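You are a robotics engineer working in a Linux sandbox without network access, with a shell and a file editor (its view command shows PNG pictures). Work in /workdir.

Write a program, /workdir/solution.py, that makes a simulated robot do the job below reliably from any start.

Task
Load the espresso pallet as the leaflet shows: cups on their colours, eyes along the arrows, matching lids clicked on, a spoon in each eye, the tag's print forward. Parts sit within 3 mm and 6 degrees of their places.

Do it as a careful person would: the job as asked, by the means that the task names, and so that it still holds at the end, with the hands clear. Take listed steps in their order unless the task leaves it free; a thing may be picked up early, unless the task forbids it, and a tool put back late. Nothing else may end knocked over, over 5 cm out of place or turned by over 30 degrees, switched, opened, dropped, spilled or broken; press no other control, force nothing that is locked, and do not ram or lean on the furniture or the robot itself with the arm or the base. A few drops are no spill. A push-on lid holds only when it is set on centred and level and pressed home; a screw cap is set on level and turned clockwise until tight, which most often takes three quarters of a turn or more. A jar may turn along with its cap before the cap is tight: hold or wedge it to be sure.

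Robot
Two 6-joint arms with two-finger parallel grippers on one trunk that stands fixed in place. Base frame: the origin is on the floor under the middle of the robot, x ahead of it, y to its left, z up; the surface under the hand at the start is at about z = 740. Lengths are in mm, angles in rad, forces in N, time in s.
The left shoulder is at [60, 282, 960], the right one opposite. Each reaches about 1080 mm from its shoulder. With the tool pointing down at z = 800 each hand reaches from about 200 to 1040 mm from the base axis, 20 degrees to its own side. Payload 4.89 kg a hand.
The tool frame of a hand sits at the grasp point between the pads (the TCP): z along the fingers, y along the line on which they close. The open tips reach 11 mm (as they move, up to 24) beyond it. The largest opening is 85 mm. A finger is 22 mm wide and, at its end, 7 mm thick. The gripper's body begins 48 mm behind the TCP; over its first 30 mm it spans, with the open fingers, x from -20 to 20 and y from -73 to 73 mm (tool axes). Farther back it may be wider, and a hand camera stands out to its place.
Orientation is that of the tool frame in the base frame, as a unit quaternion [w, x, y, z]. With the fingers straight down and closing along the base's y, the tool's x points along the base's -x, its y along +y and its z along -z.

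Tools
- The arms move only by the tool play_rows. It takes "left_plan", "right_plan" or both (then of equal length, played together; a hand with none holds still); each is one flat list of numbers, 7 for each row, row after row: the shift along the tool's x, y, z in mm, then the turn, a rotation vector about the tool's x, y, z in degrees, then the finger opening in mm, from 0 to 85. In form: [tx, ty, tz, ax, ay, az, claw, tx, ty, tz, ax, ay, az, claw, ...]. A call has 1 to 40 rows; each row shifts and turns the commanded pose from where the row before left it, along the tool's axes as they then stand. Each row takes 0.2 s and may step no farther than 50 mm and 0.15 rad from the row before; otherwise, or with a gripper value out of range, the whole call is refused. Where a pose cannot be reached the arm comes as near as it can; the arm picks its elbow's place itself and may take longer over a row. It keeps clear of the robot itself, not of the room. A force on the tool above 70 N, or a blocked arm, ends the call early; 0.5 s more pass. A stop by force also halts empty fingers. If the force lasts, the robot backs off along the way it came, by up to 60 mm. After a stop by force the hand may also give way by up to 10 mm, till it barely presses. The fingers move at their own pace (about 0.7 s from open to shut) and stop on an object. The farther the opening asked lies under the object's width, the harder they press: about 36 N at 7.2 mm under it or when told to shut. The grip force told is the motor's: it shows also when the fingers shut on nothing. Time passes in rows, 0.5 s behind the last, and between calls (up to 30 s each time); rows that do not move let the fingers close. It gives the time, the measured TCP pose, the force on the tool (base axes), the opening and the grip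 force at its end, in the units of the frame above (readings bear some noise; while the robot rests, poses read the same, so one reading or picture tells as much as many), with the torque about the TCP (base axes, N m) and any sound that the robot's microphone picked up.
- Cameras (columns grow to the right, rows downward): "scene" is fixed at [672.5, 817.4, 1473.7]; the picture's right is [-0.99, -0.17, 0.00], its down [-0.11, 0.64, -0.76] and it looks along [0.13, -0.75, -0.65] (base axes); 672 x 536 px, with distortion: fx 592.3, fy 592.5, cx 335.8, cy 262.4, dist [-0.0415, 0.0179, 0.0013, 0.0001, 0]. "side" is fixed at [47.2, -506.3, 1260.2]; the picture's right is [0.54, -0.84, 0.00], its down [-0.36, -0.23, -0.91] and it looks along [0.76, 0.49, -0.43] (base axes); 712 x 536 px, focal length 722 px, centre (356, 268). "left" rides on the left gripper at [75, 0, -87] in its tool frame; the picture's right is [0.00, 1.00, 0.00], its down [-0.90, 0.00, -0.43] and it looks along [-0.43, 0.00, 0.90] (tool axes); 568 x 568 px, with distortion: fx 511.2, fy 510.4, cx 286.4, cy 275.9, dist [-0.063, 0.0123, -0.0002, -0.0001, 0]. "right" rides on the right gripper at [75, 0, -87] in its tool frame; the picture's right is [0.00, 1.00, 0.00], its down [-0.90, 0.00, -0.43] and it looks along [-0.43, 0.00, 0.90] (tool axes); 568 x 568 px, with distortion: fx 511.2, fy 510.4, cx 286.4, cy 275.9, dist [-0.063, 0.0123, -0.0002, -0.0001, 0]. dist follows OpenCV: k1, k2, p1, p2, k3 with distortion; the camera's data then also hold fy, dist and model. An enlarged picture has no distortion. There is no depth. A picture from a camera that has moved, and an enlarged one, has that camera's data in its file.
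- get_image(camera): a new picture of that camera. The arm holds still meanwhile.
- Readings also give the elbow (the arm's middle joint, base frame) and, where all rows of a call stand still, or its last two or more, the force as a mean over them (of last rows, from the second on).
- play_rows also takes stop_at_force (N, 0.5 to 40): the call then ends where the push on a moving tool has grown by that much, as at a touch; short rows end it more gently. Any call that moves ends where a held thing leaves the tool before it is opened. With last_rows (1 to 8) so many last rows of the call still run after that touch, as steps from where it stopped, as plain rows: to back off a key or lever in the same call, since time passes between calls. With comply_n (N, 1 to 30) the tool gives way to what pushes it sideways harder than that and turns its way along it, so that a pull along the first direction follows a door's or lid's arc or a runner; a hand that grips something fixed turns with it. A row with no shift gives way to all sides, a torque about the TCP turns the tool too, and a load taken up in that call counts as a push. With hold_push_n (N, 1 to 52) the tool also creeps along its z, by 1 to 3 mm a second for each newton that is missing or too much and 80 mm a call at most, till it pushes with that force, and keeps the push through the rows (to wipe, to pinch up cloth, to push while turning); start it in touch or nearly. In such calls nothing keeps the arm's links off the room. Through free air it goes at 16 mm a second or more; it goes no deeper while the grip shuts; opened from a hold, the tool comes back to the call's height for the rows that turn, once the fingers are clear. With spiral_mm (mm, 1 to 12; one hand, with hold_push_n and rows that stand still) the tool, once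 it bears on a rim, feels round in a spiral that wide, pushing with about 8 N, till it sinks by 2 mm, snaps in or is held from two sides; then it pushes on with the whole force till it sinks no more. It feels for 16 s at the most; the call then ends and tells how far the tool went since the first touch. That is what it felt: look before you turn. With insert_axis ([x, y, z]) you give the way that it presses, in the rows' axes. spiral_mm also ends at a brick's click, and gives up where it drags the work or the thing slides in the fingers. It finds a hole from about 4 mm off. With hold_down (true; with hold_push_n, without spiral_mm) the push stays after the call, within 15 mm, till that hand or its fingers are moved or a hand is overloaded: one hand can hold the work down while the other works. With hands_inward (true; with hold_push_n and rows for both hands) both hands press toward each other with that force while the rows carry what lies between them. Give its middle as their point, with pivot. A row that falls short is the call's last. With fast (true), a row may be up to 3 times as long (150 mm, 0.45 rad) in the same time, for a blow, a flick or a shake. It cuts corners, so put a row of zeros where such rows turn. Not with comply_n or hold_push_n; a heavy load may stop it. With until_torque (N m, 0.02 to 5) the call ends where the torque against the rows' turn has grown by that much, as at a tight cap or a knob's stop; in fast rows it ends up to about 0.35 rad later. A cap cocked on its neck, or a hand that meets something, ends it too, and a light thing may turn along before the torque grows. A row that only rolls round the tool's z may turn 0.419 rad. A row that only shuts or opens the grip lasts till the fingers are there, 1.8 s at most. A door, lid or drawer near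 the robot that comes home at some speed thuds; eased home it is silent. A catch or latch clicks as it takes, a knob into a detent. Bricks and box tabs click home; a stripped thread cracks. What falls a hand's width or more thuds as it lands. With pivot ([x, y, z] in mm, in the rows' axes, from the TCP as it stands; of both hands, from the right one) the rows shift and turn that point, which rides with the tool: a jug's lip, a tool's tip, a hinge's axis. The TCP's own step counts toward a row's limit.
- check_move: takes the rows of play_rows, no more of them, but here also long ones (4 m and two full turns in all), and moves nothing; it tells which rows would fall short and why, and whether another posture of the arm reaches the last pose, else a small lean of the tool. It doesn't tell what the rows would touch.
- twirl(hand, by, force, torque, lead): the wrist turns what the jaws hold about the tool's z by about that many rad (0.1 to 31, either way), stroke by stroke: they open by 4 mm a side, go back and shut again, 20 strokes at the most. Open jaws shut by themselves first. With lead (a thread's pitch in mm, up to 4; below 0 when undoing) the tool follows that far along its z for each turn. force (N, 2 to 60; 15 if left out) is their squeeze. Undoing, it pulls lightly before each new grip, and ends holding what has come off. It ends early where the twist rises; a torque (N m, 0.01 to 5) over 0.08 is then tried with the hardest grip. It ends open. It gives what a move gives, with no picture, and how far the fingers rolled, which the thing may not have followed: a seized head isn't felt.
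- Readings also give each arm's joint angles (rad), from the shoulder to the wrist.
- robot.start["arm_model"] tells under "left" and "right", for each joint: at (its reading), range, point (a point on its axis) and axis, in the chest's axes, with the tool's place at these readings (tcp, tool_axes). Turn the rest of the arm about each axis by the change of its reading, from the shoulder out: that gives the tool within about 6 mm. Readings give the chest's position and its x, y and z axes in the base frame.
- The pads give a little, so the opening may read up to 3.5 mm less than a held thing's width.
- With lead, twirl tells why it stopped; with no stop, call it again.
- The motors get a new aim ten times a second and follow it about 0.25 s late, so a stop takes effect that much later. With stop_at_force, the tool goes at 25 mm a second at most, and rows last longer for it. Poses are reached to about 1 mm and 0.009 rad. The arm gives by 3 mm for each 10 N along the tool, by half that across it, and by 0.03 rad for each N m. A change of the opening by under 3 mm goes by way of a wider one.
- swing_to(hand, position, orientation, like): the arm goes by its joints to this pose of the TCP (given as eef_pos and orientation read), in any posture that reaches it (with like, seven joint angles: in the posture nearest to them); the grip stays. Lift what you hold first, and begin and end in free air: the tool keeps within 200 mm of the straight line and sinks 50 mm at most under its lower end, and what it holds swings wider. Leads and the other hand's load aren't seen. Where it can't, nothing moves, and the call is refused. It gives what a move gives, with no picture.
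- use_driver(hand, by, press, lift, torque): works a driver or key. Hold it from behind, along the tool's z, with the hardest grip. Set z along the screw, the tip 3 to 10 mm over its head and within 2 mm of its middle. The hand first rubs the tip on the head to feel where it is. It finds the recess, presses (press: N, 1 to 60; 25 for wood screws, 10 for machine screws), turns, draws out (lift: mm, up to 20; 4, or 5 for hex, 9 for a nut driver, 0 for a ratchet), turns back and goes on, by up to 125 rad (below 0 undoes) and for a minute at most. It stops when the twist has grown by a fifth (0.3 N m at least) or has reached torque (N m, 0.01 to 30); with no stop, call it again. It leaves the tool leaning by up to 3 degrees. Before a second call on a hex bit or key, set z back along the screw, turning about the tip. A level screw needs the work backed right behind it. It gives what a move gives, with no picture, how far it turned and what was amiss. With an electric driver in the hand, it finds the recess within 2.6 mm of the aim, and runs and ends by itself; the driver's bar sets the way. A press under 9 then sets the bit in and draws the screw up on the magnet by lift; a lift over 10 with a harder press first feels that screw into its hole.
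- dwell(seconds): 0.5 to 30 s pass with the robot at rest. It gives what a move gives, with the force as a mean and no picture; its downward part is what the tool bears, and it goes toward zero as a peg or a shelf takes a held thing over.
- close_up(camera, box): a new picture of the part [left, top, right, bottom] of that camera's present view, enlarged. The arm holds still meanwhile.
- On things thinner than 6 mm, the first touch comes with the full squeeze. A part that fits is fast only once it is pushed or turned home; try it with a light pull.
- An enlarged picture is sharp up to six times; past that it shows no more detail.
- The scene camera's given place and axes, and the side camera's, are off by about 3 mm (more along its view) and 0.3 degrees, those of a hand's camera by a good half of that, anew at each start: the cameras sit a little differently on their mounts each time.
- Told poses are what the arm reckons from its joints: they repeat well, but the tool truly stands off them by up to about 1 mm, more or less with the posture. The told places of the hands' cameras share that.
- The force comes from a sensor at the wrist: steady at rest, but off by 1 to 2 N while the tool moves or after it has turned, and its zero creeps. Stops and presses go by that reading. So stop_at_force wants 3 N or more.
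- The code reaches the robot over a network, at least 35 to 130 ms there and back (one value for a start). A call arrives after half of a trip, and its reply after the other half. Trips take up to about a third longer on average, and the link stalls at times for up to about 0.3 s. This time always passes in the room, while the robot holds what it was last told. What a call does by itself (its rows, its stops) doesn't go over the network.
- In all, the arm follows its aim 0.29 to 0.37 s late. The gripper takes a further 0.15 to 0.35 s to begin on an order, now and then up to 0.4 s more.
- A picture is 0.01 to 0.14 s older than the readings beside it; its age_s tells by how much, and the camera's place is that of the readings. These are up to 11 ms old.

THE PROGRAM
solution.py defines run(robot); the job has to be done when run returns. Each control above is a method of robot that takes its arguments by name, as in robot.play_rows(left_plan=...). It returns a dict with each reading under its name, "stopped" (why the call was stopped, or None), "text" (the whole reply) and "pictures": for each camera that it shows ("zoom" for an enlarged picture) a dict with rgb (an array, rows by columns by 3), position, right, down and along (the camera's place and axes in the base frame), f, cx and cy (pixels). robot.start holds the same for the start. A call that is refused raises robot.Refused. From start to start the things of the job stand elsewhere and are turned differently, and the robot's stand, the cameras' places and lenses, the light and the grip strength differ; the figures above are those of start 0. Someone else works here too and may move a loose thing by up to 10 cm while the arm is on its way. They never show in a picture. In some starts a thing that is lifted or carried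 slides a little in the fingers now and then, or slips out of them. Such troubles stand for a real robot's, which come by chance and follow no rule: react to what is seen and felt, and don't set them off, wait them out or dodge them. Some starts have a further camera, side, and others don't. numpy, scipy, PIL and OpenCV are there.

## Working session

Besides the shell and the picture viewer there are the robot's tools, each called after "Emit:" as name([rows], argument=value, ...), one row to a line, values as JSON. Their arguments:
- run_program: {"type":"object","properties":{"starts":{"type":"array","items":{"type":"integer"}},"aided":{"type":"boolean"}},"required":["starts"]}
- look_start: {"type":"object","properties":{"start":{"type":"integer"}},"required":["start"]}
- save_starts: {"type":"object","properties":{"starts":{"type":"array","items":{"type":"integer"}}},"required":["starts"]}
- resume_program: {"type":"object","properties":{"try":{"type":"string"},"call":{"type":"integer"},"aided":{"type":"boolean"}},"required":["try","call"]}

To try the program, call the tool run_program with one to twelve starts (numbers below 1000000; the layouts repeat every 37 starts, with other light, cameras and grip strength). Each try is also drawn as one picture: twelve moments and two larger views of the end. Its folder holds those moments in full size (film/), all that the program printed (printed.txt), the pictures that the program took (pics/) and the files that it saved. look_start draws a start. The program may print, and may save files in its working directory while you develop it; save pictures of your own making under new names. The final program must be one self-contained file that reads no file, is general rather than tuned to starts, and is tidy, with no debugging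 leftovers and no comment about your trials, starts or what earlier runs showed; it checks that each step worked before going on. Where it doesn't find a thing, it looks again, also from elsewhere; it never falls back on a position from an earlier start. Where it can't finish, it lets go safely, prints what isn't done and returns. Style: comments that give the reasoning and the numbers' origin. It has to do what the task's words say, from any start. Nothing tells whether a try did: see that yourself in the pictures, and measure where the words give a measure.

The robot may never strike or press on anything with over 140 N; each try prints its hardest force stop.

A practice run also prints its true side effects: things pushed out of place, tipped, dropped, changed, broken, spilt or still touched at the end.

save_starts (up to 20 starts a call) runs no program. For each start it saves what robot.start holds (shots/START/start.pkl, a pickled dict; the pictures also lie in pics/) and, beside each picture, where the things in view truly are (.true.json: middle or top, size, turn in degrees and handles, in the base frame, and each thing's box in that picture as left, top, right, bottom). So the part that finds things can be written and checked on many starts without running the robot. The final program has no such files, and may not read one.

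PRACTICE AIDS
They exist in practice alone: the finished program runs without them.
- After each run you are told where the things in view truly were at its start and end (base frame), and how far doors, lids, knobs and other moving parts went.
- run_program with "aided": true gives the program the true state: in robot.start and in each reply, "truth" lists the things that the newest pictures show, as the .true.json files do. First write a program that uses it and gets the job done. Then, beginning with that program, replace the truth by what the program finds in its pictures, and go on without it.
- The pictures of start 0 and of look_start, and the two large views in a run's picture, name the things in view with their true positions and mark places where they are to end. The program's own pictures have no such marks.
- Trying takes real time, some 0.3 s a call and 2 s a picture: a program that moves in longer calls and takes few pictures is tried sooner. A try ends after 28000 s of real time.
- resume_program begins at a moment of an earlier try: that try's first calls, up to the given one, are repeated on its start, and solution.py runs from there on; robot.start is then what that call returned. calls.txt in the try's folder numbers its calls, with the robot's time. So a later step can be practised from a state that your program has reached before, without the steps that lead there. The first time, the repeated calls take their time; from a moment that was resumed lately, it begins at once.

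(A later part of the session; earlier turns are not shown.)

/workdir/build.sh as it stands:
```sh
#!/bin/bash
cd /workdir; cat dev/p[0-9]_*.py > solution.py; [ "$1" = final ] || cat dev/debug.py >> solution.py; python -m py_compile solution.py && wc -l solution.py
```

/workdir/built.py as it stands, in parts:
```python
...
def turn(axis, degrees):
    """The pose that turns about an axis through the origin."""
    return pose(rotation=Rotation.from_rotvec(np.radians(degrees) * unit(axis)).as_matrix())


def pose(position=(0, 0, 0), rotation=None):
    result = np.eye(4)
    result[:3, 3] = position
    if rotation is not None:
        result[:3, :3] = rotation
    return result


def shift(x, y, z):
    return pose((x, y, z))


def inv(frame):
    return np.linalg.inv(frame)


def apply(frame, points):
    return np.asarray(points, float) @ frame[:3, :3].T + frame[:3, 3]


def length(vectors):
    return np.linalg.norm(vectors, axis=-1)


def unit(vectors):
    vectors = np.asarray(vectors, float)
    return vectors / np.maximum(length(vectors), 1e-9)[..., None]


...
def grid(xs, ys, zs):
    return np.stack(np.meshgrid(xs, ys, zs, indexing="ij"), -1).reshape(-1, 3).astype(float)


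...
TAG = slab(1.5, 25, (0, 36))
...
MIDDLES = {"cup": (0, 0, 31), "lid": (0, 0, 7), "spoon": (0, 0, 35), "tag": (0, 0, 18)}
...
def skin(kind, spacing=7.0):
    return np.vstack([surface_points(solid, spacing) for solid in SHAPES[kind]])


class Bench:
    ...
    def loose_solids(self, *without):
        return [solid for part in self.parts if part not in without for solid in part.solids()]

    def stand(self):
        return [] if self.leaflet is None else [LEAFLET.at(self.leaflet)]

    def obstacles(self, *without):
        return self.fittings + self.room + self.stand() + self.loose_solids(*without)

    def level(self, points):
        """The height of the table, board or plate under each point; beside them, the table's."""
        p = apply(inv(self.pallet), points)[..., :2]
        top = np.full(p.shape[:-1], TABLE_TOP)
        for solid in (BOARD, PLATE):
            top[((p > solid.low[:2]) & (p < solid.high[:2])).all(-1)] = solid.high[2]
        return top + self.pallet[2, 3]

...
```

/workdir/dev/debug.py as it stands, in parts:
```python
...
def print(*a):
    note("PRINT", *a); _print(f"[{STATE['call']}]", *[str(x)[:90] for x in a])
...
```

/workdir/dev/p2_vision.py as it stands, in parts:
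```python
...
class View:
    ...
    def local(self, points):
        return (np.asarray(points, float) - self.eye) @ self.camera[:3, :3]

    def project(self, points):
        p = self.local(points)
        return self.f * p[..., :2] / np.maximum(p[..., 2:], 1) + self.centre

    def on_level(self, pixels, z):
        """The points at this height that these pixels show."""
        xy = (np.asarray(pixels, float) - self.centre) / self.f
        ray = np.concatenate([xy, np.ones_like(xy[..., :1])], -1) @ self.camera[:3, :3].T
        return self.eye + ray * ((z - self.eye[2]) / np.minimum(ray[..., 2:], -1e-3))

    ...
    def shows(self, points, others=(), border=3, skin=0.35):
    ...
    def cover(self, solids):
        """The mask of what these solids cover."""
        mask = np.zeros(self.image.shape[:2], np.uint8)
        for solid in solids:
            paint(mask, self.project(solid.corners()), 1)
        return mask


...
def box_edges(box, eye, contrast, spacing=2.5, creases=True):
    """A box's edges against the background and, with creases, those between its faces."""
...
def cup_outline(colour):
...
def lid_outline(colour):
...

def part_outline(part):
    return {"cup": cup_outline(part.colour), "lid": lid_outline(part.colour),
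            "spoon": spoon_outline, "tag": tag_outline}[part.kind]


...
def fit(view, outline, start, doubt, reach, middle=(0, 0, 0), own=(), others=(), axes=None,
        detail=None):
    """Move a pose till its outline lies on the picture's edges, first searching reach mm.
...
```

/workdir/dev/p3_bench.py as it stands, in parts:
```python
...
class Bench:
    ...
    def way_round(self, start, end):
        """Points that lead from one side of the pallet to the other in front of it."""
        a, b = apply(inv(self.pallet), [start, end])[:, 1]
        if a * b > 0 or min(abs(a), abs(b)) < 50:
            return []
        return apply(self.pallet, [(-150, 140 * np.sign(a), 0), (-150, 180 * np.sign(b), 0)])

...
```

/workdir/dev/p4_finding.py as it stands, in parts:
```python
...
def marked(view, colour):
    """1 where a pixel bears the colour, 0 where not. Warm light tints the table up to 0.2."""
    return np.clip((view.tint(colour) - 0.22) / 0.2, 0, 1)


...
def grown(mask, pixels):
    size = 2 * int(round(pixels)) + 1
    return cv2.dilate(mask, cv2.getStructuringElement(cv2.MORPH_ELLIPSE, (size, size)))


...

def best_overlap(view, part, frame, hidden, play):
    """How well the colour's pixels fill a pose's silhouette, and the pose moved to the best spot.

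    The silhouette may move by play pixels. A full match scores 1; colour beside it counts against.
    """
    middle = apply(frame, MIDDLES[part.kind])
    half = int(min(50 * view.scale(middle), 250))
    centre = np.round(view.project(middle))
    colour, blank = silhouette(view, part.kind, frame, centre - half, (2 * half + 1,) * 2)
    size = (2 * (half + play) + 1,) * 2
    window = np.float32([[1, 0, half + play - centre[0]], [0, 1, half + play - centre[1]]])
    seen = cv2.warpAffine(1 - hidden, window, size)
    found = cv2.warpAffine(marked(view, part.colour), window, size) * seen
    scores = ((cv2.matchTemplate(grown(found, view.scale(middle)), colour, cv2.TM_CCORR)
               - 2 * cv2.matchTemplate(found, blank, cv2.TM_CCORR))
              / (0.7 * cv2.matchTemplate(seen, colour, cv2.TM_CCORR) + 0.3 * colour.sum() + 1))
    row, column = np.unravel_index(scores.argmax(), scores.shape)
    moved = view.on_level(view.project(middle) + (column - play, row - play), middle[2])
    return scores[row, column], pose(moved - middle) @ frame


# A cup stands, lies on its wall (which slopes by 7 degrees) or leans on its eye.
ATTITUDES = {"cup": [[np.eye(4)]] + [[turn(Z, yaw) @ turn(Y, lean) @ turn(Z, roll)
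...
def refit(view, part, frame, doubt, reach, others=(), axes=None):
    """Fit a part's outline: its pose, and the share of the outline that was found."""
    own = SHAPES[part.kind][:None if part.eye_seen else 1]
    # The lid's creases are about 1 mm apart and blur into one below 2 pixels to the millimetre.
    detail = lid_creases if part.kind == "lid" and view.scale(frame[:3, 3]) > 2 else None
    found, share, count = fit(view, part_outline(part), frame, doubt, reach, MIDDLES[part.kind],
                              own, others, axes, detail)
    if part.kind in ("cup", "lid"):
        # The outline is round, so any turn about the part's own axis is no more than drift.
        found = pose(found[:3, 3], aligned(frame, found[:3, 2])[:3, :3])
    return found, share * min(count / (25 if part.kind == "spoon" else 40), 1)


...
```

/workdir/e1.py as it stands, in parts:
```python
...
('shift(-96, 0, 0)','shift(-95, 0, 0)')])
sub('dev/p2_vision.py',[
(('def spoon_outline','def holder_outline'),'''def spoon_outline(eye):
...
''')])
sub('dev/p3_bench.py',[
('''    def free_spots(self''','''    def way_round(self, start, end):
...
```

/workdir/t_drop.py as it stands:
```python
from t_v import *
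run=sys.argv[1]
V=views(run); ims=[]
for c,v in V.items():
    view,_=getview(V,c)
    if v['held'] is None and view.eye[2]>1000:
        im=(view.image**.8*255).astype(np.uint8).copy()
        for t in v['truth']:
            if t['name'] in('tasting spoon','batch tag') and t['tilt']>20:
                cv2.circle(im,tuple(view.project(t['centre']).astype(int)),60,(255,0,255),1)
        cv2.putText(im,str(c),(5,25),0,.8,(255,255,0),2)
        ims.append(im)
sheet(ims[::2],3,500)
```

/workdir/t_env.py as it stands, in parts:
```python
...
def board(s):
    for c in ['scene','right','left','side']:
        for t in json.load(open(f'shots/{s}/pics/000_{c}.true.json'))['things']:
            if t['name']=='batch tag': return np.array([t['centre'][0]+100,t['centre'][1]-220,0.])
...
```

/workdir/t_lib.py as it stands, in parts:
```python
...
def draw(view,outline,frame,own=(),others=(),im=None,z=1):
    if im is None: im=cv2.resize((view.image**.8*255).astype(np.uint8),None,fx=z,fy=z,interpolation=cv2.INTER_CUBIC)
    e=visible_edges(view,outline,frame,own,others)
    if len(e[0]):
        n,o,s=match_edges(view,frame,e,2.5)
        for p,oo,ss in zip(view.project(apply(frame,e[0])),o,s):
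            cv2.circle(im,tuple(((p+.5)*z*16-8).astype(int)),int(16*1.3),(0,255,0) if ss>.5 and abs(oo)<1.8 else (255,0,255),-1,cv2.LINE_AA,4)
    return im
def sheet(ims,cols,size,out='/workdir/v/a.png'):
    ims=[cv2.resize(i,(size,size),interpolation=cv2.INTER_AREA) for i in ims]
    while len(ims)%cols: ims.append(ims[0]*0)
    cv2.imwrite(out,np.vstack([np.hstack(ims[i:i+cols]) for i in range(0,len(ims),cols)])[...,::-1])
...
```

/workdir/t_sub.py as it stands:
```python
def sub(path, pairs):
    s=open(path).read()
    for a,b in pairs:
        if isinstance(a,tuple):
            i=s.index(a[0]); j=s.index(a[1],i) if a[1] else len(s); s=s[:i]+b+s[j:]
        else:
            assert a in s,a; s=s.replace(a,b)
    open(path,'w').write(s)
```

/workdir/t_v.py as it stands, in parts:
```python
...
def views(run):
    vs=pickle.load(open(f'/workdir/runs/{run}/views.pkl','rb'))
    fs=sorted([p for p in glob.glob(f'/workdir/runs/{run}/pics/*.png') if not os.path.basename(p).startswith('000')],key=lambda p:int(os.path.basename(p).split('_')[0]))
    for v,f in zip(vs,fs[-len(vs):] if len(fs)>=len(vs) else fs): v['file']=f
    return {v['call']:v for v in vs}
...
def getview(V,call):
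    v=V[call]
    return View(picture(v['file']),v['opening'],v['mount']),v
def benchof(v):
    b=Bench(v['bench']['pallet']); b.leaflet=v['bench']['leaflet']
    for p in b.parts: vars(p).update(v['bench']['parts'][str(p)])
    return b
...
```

View /workdir/v/a.png

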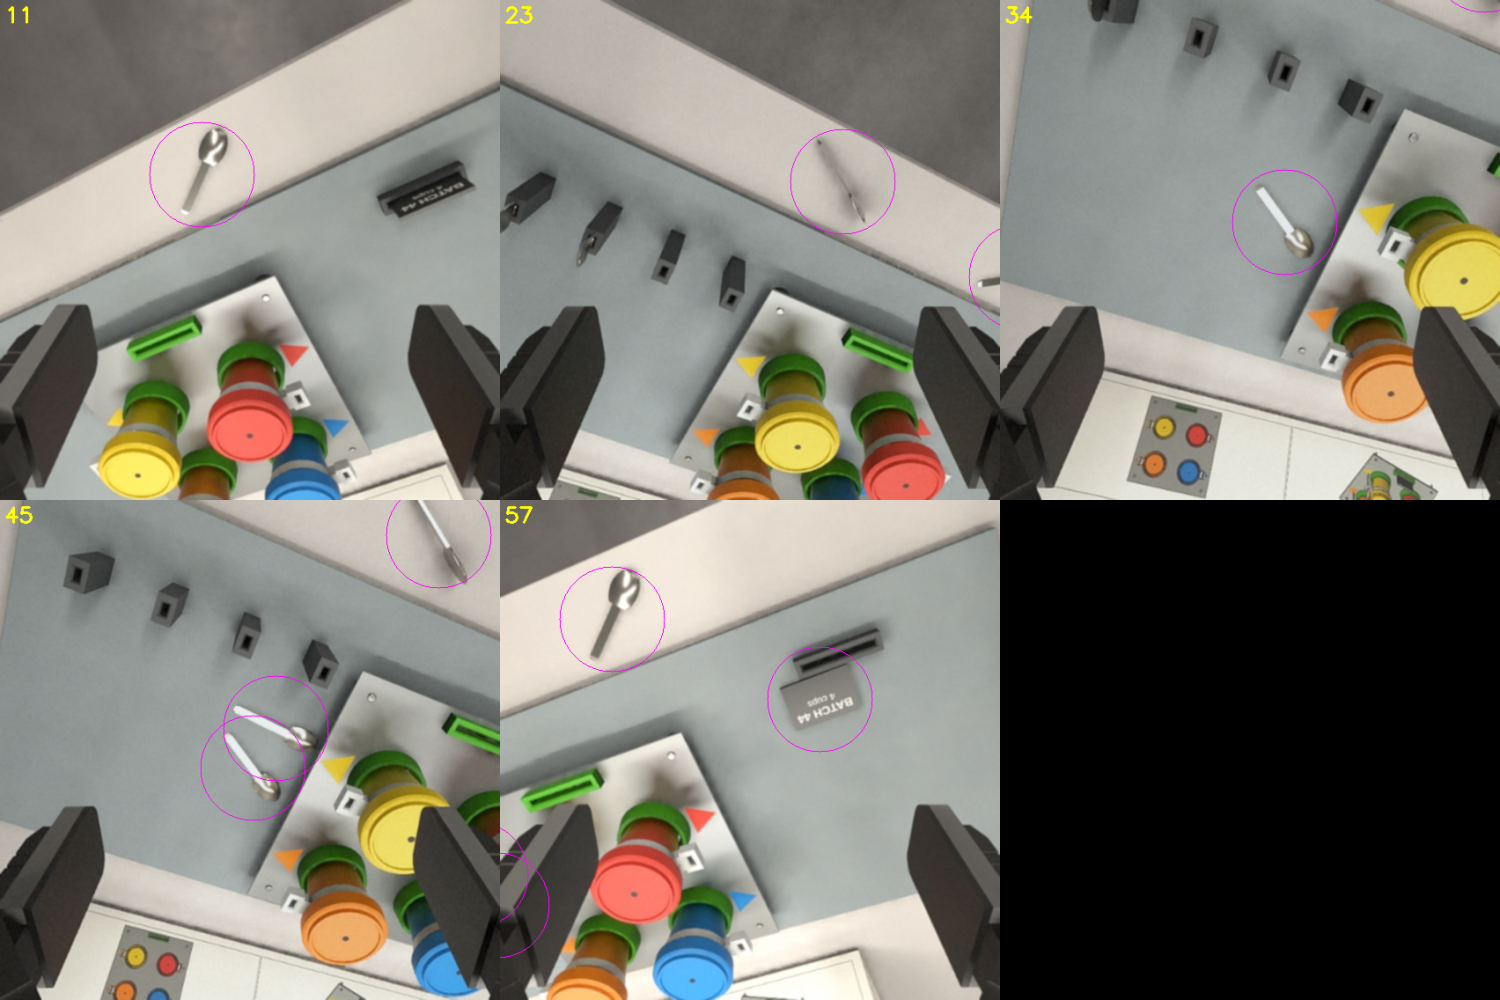

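Emit:
resume_program(try="010_start38", call=156, aided=true)

```text
start 38: the program crashed; ended at 320 s after 4 calls; force stops 0; side effects: none; picture: runs/013_start38/film.png
truly, at the start (base frame, mm): espresso cup middle [679.0, 255.0, 771.0], turned -32.0 degrees; tasting spoon middle [765.0, -115.0, 787.0], turned -90.0 degrees; espresso cup middle [985.0, 281.0, 779.0], turned 62.0 degrees; tasting spoon middle [765.0, -165.0, 787.0], turned -90.0 degrees; espresso cup middle [808.0, 270.0, 779.0], turned 37.0 degrees; tasting spoon middle [765.0, -215.0, 787.0], turned -90.0 degrees; espresso cup middle [679.0, 59.0, 771.0], turned -156.0 degrees; tasting spoon middle [765.0, -265.0, 787.0], turned -90.0 degrees; batch tag middle [750.0, 235.0, 766.0], turned -90.0 degrees; espresso lid middle [864.0, -369.0, 747.0], turned 151.0 degrees; espresso lid middle [848.0, -199.0, 755.0], turned 16.0 degrees; espresso lid middle [657.0, -137.0, 747.0], turned 109.0 degrees; espresso lid middle [684.0, -257.0, 751.0], turned 122.0 degrees; espresso pallet middle [865.0, 15.0, 765.0], turned -90.0 degrees; cup set board middle [850.0, 15.0, 768.0], turned -90.0 degrees
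truly, at the end (base frame, mm): espresso cup middle [920.0, 69.0, 799.0], turned 90.0 degrees; tasting spoon middle [765.0, -115.0, 787.0], turned -90.0 degrees; espresso cup middle [921.0, -38.0, 799.0], turned -90.0 degrees; tasting spoon middle [765.0, -165.0, 787.0], turned -90.0 degrees; espresso cup middle [831.0, 68.0, 799.0], turned 90.0 degrees; tasting spoon middle [765.0, -215.0, 787.0], turned -90.0 degrees; espresso cup middle [830.0, -38.0, 799.0], turned -90.0 degrees; tasting spoon middle [765.0, -265.0, 787.0], turned -90.0 degrees; batch tag middle [750.0, 235.0, 766.0], turned -90.0 degrees; espresso lid middle [920.0, 60.0, 829.0], turned -163.0 degrees; espresso lid middle [921.0, -30.0, 829.0], turned -74.0 degrees; espresso lid middle [831.0, 60.0, 829.0], turned 125.0 degrees; espresso lid middle [830.0, -30.0, 829.0], turned 138.0 degrees; espresso pallet middle [865.0, 15.0, 765.0], turned -90.0 degrees; cup set board middle [850.0, 15.0, 768.0], turned -90.0 degrees; cup pallet leaflet middle [1144.0, -23.0, 873.0], turned -98.0 degrees
calls 4 t 320.1 cpu 1
Traceback (most recent call last):
  File "solution.py", line 1811, in run
    _run(Spy(robot))
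    ~~~~^^^^^^^^^^^^
  File "solution.py", line 1826, in resumed
    test(job)
    ~~~~^^^^^
  File "solution.py", line 1833, in test
    move = job.pick(part); arm = job.arms[move.hand]
  File "solution.py", line 1500, in pick
    raise Setback("it is no longer where it was")
<run_path>.Setback: it is no longer where it was
```

```bash
cd /workdir && python - <<'E'
from t_sub import sub
sub('dev/p3_bench.py',[("(-150, 140 * np.sign(a), 0), (-150, 180 * np.sign(b), 0)","(-132, 140 * np.sign(a), 0), (-132, 180 * np.sign(b), 0)")])
E
python mk.py 010_start38 156 s1.py; python - <<'E'
from t_v import *
V=views('012_start48')
print([(t['name'],t['centre'],t['tilt'],t['yaw'],t['size']) for t in V[58]['truth'] if t['name'] in('tasting spoon','batch tag')] if 58 in V else list(V))
for c in V:
    print(c,[(t['centre'],t['tilt']) for t in V[c]['truth'] if t['name'] in('tasting spoon','batch tag') and t['tilt']>5])
E
```

```text
1815 solution.py
[4, 11, 13, 15, 23, 25, 27, 34, 36, 38, 45, 47, 50, 57, 59]
4 []
11 [([624.0, 99.0, 742.0], 88)]
13 [([624.0, 99.0, 742.0], 88)]
15 [([624.0, 99.0, 742.0], 88)]
23 [([624.0, 99.0, 742.0], 88), ([618.0, -74.0, 747.0], 83)]
25 [([624.0, 99.0, 742.0], 88), ([618.0, -74.0, 747.0], 83)]
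27 [([624.0, 99.0, 742.0], 88), ([618.0, -74.0, 747.0], 83)]
34 [([624.0, 99.0, 742.0], 88), ([618.0, -74.0, 747.0], 83), ([814.0, -122.0, 750.0], 88)]
36 [([624.0, 99.0, 742.0], 88), ([618.0, -74.0, 747.0], 83), ([814.0, -122.0, 750.0], 88)]
38 [([624.0, 99.0, 742.0], 88), ([618.0, -74.0, 747.0], 83), ([814.0, -122.0, 750.0], 88)]
45 [([624.0, 99.0, 742.0], 88), ([618.0, -74.0, 747.0], 83), ([814.0, -122.0, 750.0], 88), ([776.0, -118.0, 750.0], 88)]
47 [([624.0, 99.0, 742.0], 88), ([618.0, -74.0, 747.0], 83), ([814.0, -122.0, 750.0], 88), ([776.0, -118.0, 750.0], 88)]
50 [([624.0, 99.0, 742.0], 88), ([618.0, -74.0, 747.0], 83), ([814.0, -122.0, 750.0], 88), ([776.0, -118.0, 750.0], 88)]
57 [([624.0, 99.0, 742.0], 88), ([618.0, -74.0, 747.0], 83), ([814.0, -122.0, 750.0], 88), ([776.0, -118.0, 750.0], 88), ([728.0, 215.0, 749.0], 90)]
59 [([624.0, 99.0, 742.0], 88), ([618.0, -74.0, 747.0], 83), ([814.0, -122.0, 750.0], 88), ([776.0, -118.0, 750.0], 88), ([728.0, 215.0, 749.0], 90)]
```

Emit:
resume_program(try="010_start38", call=156, aided=true)

```text
start 38: the program ran to its end; ended at 428 s after 57 calls; force stops 0; side effects: none; picture: runs/014_start38/film.png
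truly, at the start (base frame, mm): espresso cup middle [679.0, 255.0, 771.0], turned -32.0 degrees; tasting spoon middle [765.0, -115.0, 787.0], turned -90.0 degrees; espresso cup middle [985.0, 281.0, 779.0], turned 62.0 degrees; tasting spoon middle [765.0, -165.0, 787.0], turned -90.0 degrees; espresso cup middle [808.0, 270.0, 779.0], turned 37.0 degrees; tasting spoon middle [765.0, -215.0, 787.0], turned -90.0 degrees; espresso cup middle [679.0, 59.0, 771.0], turned -156.0 degrees; tasting spoon middle [765.0, -265.0, 787.0], turned -90.0 degrees; batch tag middle [750.0, 235.0, 766.0], turned -90.0 degrees; espresso lid middle [864.0, -369.0, 747.0], turned 151.0 degrees; espresso lid middle [848.0, -199.0, 755.0], turned 16.0 degrees; espresso lid middle [657.0, -137.0, 747.0], turned 109.0 degrees; espresso lid middle [684.0, -257.0, 751.0], turned 122.0 degrees; espresso pallet middle [865.0, 15.0, 765.0], turned -90.0 degrees; cup set board middle [850.0, 15.0, 768.0], turned -90.0 degrees
truly, at the end (base frame, mm): espresso cup middle [920.0, 69.0, 799.0], turned 90.0 degrees; tasting spoon middle [804.0, -134.0, 750.0], turned 104.0 degrees; espresso cup middle [921.0, -38.0, 799.0], turned -90.0 degrees; tasting spoon middle [693.0, -119.0, 747.0], turned 0.0 degrees; espresso cup middle [831.0, 68.0, 799.0], turned 90.0 degrees; tasting spoon middle [888.0, -113.0, 750.0], turned 39.0 degrees; espresso cup middle [830.0, -38.0, 799.0], turned -90.0 degrees; tasting spoon middle [807.0, -135.0, 754.0], turned -157.0 degrees; batch tag middle [767.0, 183.0, 766.0], turned 90.0 degrees; espresso lid middle [920.0, 60.0, 829.0], turned -163.0 degrees; espresso lid middle [921.0, -30.0, 829.0], turned -74.0 degrees; espresso lid middle [831.0, 60.0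, 829.0], turned 125.0 degrees; espresso lid middle [830.0, -30.0, 829.0], turned 138.0 degrees; espresso pallet middle [865.0, 15.0, 765.0], turned -90.0 degrees; cup set board middle [850.0, 15.0, 768.0], turned -90.0 degrees
calls 57 t 427.6 cpu 2
```

```bash
cd /workdir && grep -E "DROP|PRINT" runs/014_start38/log.txt; python t_drop.py 014_start38; python mk.py 010_start45 212 s1.py
```

```text
[  8 324.5] DROP blue spoon [ -99.7 -129.9  -18. ]
[ 19 352.2] DROP red spoon [-132.  -106.2  -18. ]
[ 30 376.7] DROP orange spoon [  35.3 -117.4  -18. ]
[ 41 396.9] DROP yellow spoon [ -43.2 -152.2  -18. ]
[ 53 421.6] DROP tag [-90.9  38.6 -18. ]
1815 solution.py
```

View /workdir/v/a.png

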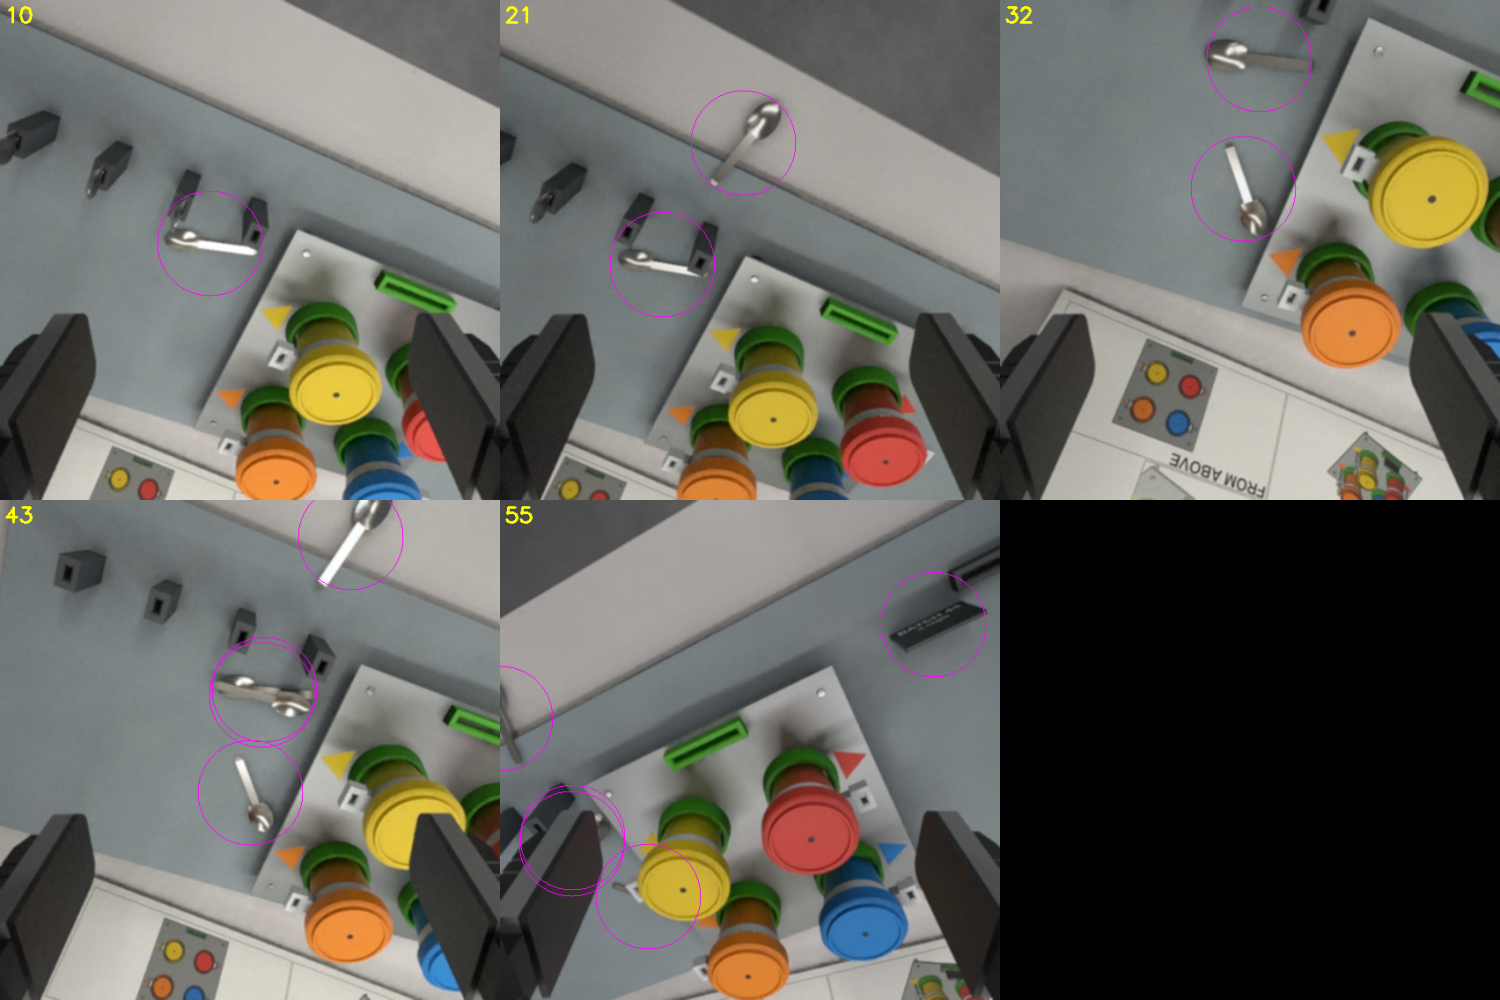

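Emit:
resume_program(try="010_start45", call=212, aided=true)

```text
start 45: the program ran to its end; ended at 550 s after 59 calls; force stops 0; side effects: none; picture: runs/015_start45/film.png
truly, at the start (base frame, mm): espresso cup middle [868.0, 206.0, 779.0], turned 29.0 degrees; tasting spoon middle [715.0, -115.0, 787.0], turned -90.0 degrees; espresso cup middle [633.0, 288.0, 771.0], turned -135.0 degrees; tasting spoon middle [715.0, -165.0, 787.0], turned -90.0 degrees; espresso cup middle [739.0, 398.0, 759.0], turned 13.0 degrees; tasting spoon middle [715.0, -215.0, 787.0], turned -90.0 degrees; espresso cup middle [1007.0, 334.0, 771.0], turned 29.0 degrees; tasting spoon middle [715.0, -265.0, 787.0], turned -90.0 degrees; batch tag middle [700.0, 235.0, 766.0], turned -90.0 degrees; espresso lid middle [654.0, -111.0, 754.0], turned -83.0 degrees; espresso lid middle [850.0, -398.0, 747.0], turned -7.0 degrees; espresso lid middle [924.0, -162.0, 755.0], turned -14.0 degrees; espresso lid middle [742.0, -387.0, 747.0], turned 77.0 degrees; espresso pallet middle [815.0, 15.0, 765.0], turned -90.0 degrees; cup set board middle [800.0, 15.0, 768.0], turned -90.0 degrees
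truly, at the end (base frame, mm): espresso cup middle [872.0, 68.0, 799.0], turned 91.0 degrees; tasting spoon middle [682.0, 131.0, 755.0], turned 2.0 degrees; espresso cup middle [871.0, -38.0, 799.0], turned -89.0 degrees; tasting spoon middle [661.0, -27.0, 749.0], turned 180.0 degrees; espresso cup middle [781.0, 68.0, 799.0], turned 90.0 degrees; tasting spoon middle [764.0, -125.0, 750.0], turned -173.0 degrees; espresso cup middle [781.0, -39.0, 799.0], turned -89.0 degrees; tasting spoon middle [780.0, -102.0, 755.0], turned 108.0 degrees; batch tag middle [735.0, -27.0, 776.0], turned -92.0 degrees; espresso lid middle [872.0, 59.0, 829.0], turned 22.0 degrees; espresso lid middle [871.0, -30.0, 829.0], turned 39.0 degrees; espresso lid middle [781.0, 60.0, 829.0], turned 0.0 degrees; espresso lid middle [781.0, -31.0, 829.0], turned 108.0 degrees; espresso pallet middle [815.0, 15.0, 765.0], turned -90.0 degrees; cup set board middle [800.0, 15.0, 768.0], turned -90.0 degrees
calls 59 t 550.3 cpu 3
```

```bash
cd /workdir; grep -E "DROP|PRINT" runs/015_start45/log.txt; python t_drop.py 015_start45
```

```text
[  9 445.6] DROP blue spoon [-132.   108.1  -18. ]
[ 20 473.6] DROP red spoon [-132.   -64.4  -18. ]
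[ 32 498.7] DROP orange spoon [ -22.7 -178.9  -18. ]
[ 43 519.4] DROP yellow spoon [-33.3 -83.4 -18. ]
[ 55 544.1] DROP tag [-95.   0. -18.]
```

View /workdir/v/a.png

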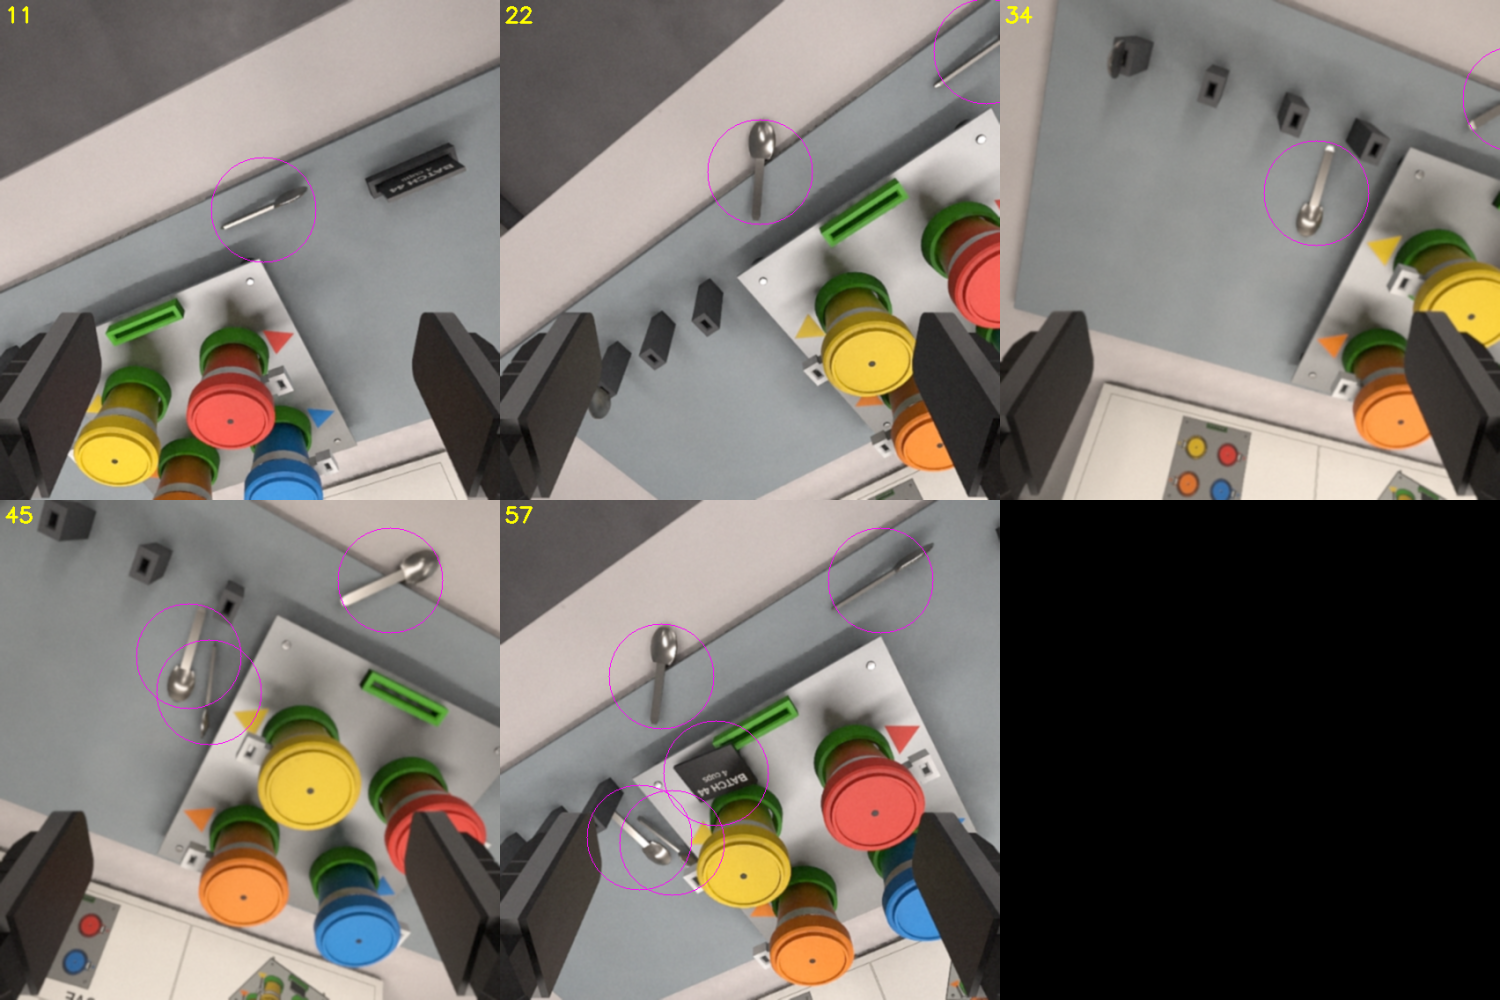

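```bash
cd /workdir && python - <<'E'
from t_sub import sub
sub('dev/p2_vision.py',[
('''def part_outline(part):
    return {"cup": cup_outline(part.colour), "lid": lid_outline(part.colour),
            "spoon": spoon_outline, "tag": tag_outline}[part.kind]
''','''def part_outline(part, frame):
    if part.kind == "tag" and abs(frame[2, 0]) > 0.75:
        # A face that is turned up mirrors the light, and may be no darker than the board.
        return lambda eye: box_edges(TAG, eye, "any", 2, creases=False)
    return {"cup": cup_outline(part.colour), "lid": lid_outline(part.colour),
            "spoon": spoon_outline, "tag": tag_outline}[part.kind]
''')])
sub('dev/p4_finding.py',[
('''    found, share, count = fit(view, part_outline(part), frame, doubt, reach, MIDDLES[part.kind],
                              own, others, axes, detail)''','''    found, share, count = fit(view, part_outline(part, frame), frame, doubt, reach,
                              MIDDLES[part.kind], own, others, axes, detail)'''),
('''def best_overlap(view''','''def window(image, centre, half):
    move = np.float32([[1, 0, half - centre[0]], [0, 1, half - centre[1]]])
    return cv2.warpAffine(image, move, (2 * half + 1,) * 2)


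def best_spot(view, scores, frame, middle):
    """The best of the scores for shifts in the picture, and the pose moved on its level by that."""
    row, column = np.unravel_index(scores.argmax(), scores.shape)
    pixel = view.project(middle) + (column, row) - len(scores) // 2
    return scores[row, column], pose(view.on_level(pixel, middle[2]) - middle) @ frame


def best_overlap(view'''),
(('''    size = (2 * (half + play) + 1,) * 2''','''# A cup stands, lies'''),'''    seen = window(1 - hidden, centre, half + play)
    found = window(marked(view, part.colour), centre, half + play) * seen
    scores = ((cv2.matchTemplate(grown(found, view.scale(middle)), colour, cv2.TM_CCORR)
               - 2 * cv2.matchTemplate(found, blank, cv2.TM_CCORR))
              / (0.7 * cv2.matchTemplate(seen, colour, cv2.TM_CCORR) + 0.3 * colour.sum() + 1))
    return best_spot(view, scores, frame, middle)


'''),
])
open('dev/p4_finding.py','a').write('''

# ---------------------------------------------------------------- finding what has fallen

# A spoon lies on a face or, tipped 7 degrees by its bowl, on its edge. The tag lies or stands.
FALLEN = {"spoon": [turn(X, 90), turn(X, 83) @ turn(Z, 90)], "tag": [turn(Y, 90), np.eye(4)]}


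def strange_edges(view, bench, part):
    """The directions of all edges that the known bench doesn't explain, as doubled angles.

    Doubling makes light on dark and dark on light the same: steel shows as either.
    """
    root = np.sqrt(view.image + 0.01)
    slope = (cv2.Sobel(root, -1, 1, 0) + 1j * cv2.Sobel(root, -1, 0, 1)) / 4
    field = (slope ** 2).sum(-1)
    field /= np.abs(field) + 0.03 ** 2
    known = view.cover(view.fingers + bench.fittings + bench.stand() + bench.loose_solids(part))
    for floor in bench.floors:
        for points, *_ in box_edges(floor, view.eye, "any", 10):
            ahead = points[view.local(points)[:, 2] > 50]
            cv2.polylines(known, [np.int32(view.project(ahead))], False, 1)
    scale = view.scale(view.on_level(view.centre, bench.pallet[2, 3]))
    field *= 1 - grown(known, 2 * scale)
    return cv2.GaussianBlur(np.float32(np.dstack([field.real, field.imag])), (0, 0), 0.6 * scale)


def best_edges(view, field, part, frame, play):
    """As best_overlap, for a part without a colour: how well its outline lies along the edges."""
    middle = apply(frame, MIDDLES[part.kind])
    half, centre = int(42 * view.scale(middle)), np.round(view.project(middle))
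    edges = part_outline(part, frame)(apply(inv(frame), view.eye))
    points, tangents = (np.vstack([edge[k] for edge in edges]) for k in range(2))
    pixels = view.project(apply(frame, points))
    along = unit(view.project(apply(frame, points + 0.2 * tangents)) - pixels) @ (1, 1j)
    columns, rows = np.clip(np.round(pixels - centre + half).astype(int), 0, 2 * half).T
    pattern = np.zeros((2 * half + 1, 2 * half + 1, 2), np.float32)
    pattern[rows, columns] = -np.column_stack([(along ** 2).real, (along ** 2).imag]) / len(along)
    scores = cv2.matchTemplate(window(field, centre, half + int(play * view.scale(middle))),
                               pattern, cv2.TM_CCORR)
    return best_spot(view, scores, frame, middle)


def spot_fallen(view, bench, part, points):
    """Search 50 mm round each point for a spoon or the tag: how sure the best find is, its pose."""
    field, middle = strange_edges(view, bench, part), MIDDLES[part.kind]
    others, best = bench.obstacles(part), (0.0, None)
    for point in points:
        for attitude in FALLEN[part.kind]:
            height = bench.level(point) - apply(attitude, skin(part.kind) - middle)[:, 2].min()
            frames = [shift(*point[:2], height) @ turn(Z, yaw) @ attitude @ inv(pose(middle))
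                      for yaw in range(0, 360 if part.kind == "spoon" else 180, 6)]
            score, frame = max((best_edges(view, field, part, frame, 50) for frame in frames),
                               key=lambda match: match[0])
            if score > 0.2:
                frame, share = refit(view, part, frame, [4, 4, 8, 10, 10, 6], 3, others)
                sure = share * best_edges(view, field, part, frame, 1)[0]
                best = max(best, (sure, frame), key=lambda find: find[0])
    return best
''')
E
cat > t_fall.py <<'E'
from t_v import *
import time
ims=[]
for run in sys.argv[1:]:
  V=views(run)
  for c,v in V.items():
    view,_=getview(V,c)
    if v['held'] is not None or view.eye[2]<1000: continue
    b=benchof(v)
    for part in (b.spoons[0],b.tag):
        name={'spoon':'tasting spoon','tag':'batch tag'}[part.kind]
        ts=[t for t in v['truth'] if t['name']==name and (t['tilt']>20 or part.kind=='tag' and b.tag.frame is None)]
        if part.kind=='tag' and b.tag.frame is not None: continue
        centre=view.on_level(view.centre,748)
        out=[]
        t0=time.time()
        im=None
        for p in centre+grid([-95,0,95],[-95,0,95],[0]):
            sure,f=spot_fallen(view,b,part,[p])
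            if f is None: continue
            m=apply(f,MIDDLES[part.kind])
            d=min([length(view.project(m)-view.project(t['centre']))/view.scale(m) for t in ts],default=99)
            out.append(f"{sure:.2f}{'' if d<5 else '!'}")
            if sure>.1: im=draw(view,part_outline(part,f),f,im=im)
        print(run,c,part.kind,sum(view.shows(np.array(t['centre']),b.obstacles())[0] for t in ts),' '.join(sorted(out)[::-1]),round(time.time()-t0,1))
        if im is not None: cv2.putText(im,str(c),(5,25),0,.8,(255,255,0),2); ims.append(im)
sheet(ims[:12],4,480)
E
export OMP_NUM_THREADS=1 OPENBLAS_NUM_THREADS=1; python t_lib.py; (python t_fall.py 014_start38 > o1.txt &  python t_fall.py 012_start48 015_start45 > o2.txt; wait); cat o1.txt o2.txt
```

```text
014_start38 10 spoon 1 0.55 0.40! 0.38! 0.31! 0.19! 0.11! 0.10! 0.09! 0.07! 7.0
014_start38 12 spoon 1 0.39! 0.38! 0.33! 0.33! 0.25 0.22! 0.14! 0.13! 0.10! 6.7
014_start38 21 spoon 2 0.38! 0.36 0.35 0.34! 0.28! 0.27! 0.14! 0.14! 0.13! 6.5
014_start38 23 spoon 2 0.57 0.56 0.48 0.45! 0.41! 0.38! 0.22! 0.18! 0.12! 6.8
014_start38 32 spoon 2 0.67 0.67 0.43! 0.15! 0.11! 6.7
014_start38 34 spoon 2 0.70 0.53 0.51! 0.26! 0.21! 0.16! 0.15! 0.09! 6.8
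014_start38 43 spoon 4 0.67 0.67 0.38! 0.21! 0.20! 0.16! 0.12! 6.3
014_start38 45 spoon 4 0.68 0.68 0.55! 0.34! 0.25! 0.18! 0.17! 0.12! 6.4
014_start38 55 spoon 0 0.41! 0.27! 0.22! 0.21! 0.18! 0.17! 0.15! 0.15! 0.13! 7.0
014_start38 55 tag 1 0.83 0.36! 0.34! 0.33! 0.16! 0.13! 0.12! 3.5
014_start38 57 spoon 1 0.33! 0.23! 0.19! 0.19! 0.16! 0.13! 0.12! 6.8
014_start38 57 tag 1 0.87 0.87 0.16! 0.15! 0.15! 0.12! 0.11! 0.11! 0.02! 3.4
012_start48 11 spoon 1 0.75 0.75 0.51! 0.50! 0.29! 0.25! 0.22! 0.11! 6.6
012_start48 13 spoon 1 0.60 0.34! 0.33! 0.27! 0.21! 0.19! 0.17! 0.11! 6.8
012_start48 23 spoon 1 0.55! 0.53! 0.50! 0.24! 0.23! 0.21! 0.20! 0.15! 6.6
012_start48 25 spoon 2 0.46 0.37! 0.35! 0.31! 0.23! 0.22! 0.21! 0.14! 6.3
012_start48 34 spoon 1 0.72 0.39! 0.17! 0.13! 0.12! 6.5
012_start48 36 spoon 1 0.70 0.30! 0.29! 0.28! 0.26! 0.25! 6.1
012_start48 45 spoon 3 0.64 0.44! 0.27! 0.26! 0.24! 0.19! 0.17! 6.3
012_start48 47 spoon 3 0.71 0.68 0.41! 0.25! 0.22! 0.20! 0.19! 0.16! 6.3
012_start48 57 spoon 1 0.82 0.27! 0.25! 0.21! 0.16! 0.15! 0.14! 0.12! 6.5
012_start48 57 tag 1 0.50 0.32 0.30! 0.26! 0.16! 0.13! 0.13! 0.10! 3.5
012_start48 59 spoon 1 0.56 0.32! 0.23! 0.23! 0.22! 0.16! 0.14! 0.03! 6.3
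012_start48 59 tag 1 0.69 0.69 0.27! 0.20! 0.18! 0.09! 0.06! 0.01! 3.5
015_start45 11 spoon 1 0.67 0.55! 0.24! 0.23! 0.21! 0.16! 0.11! 0.11! 6.8
015_start45 13 spoon 1 0.43! 0.34! 0.26! 0.22! 0.21! 0.18! 0.14! 0.12! 6.7
015_start45 22 spoon 2 0.45 0.32! 0.23! 0.16! 0.14! 0.13! 0.11! 0.11! 6.6
015_start45 24 spoon 1 0.49 0.38 0.24! 0.22! 0.21! 0.19! 0.12! 0.10! 0.08! 6.7
015_start45 34 spoon 1 0.71 0.68 0.16! 0.15! 0.11! 6.2
015_start45 36 spoon 2 0.60 0.59 0.28! 0.27! 0.26! 0.24! 0.24! 6.5
015_start45 45 spoon 3 0.61 0.54 0.35! 0.34 0.32! 0.15! 0.13! 0.10! 6.8
015_start45 47 spoon 3 0.55 0.31! 0.28! 0.27! 0.26! 0.22! 0.19! 0.08! 0.03! 6.6
015_start45 57 spoon 4 0.62 0.61 0.55 0.45! 0.28! 0.27! 0.26! 0.25! 0.15! 6.6
015_start45 57 tag 1 0.38 0.35! 0.34! 0.31! 0.29! 0.19! 0.11! 0.10! 0.05! 3.4
015_start45 59 spoon 4 0.57! 0.50 0.50 0.43 0.33! 0.31! 0.19! 6.3
015_start45 59 tag 1 0.47 0.38! 0.29! 0.13! 0.11! 0.10! 0.10! 0.10! 3.3
```

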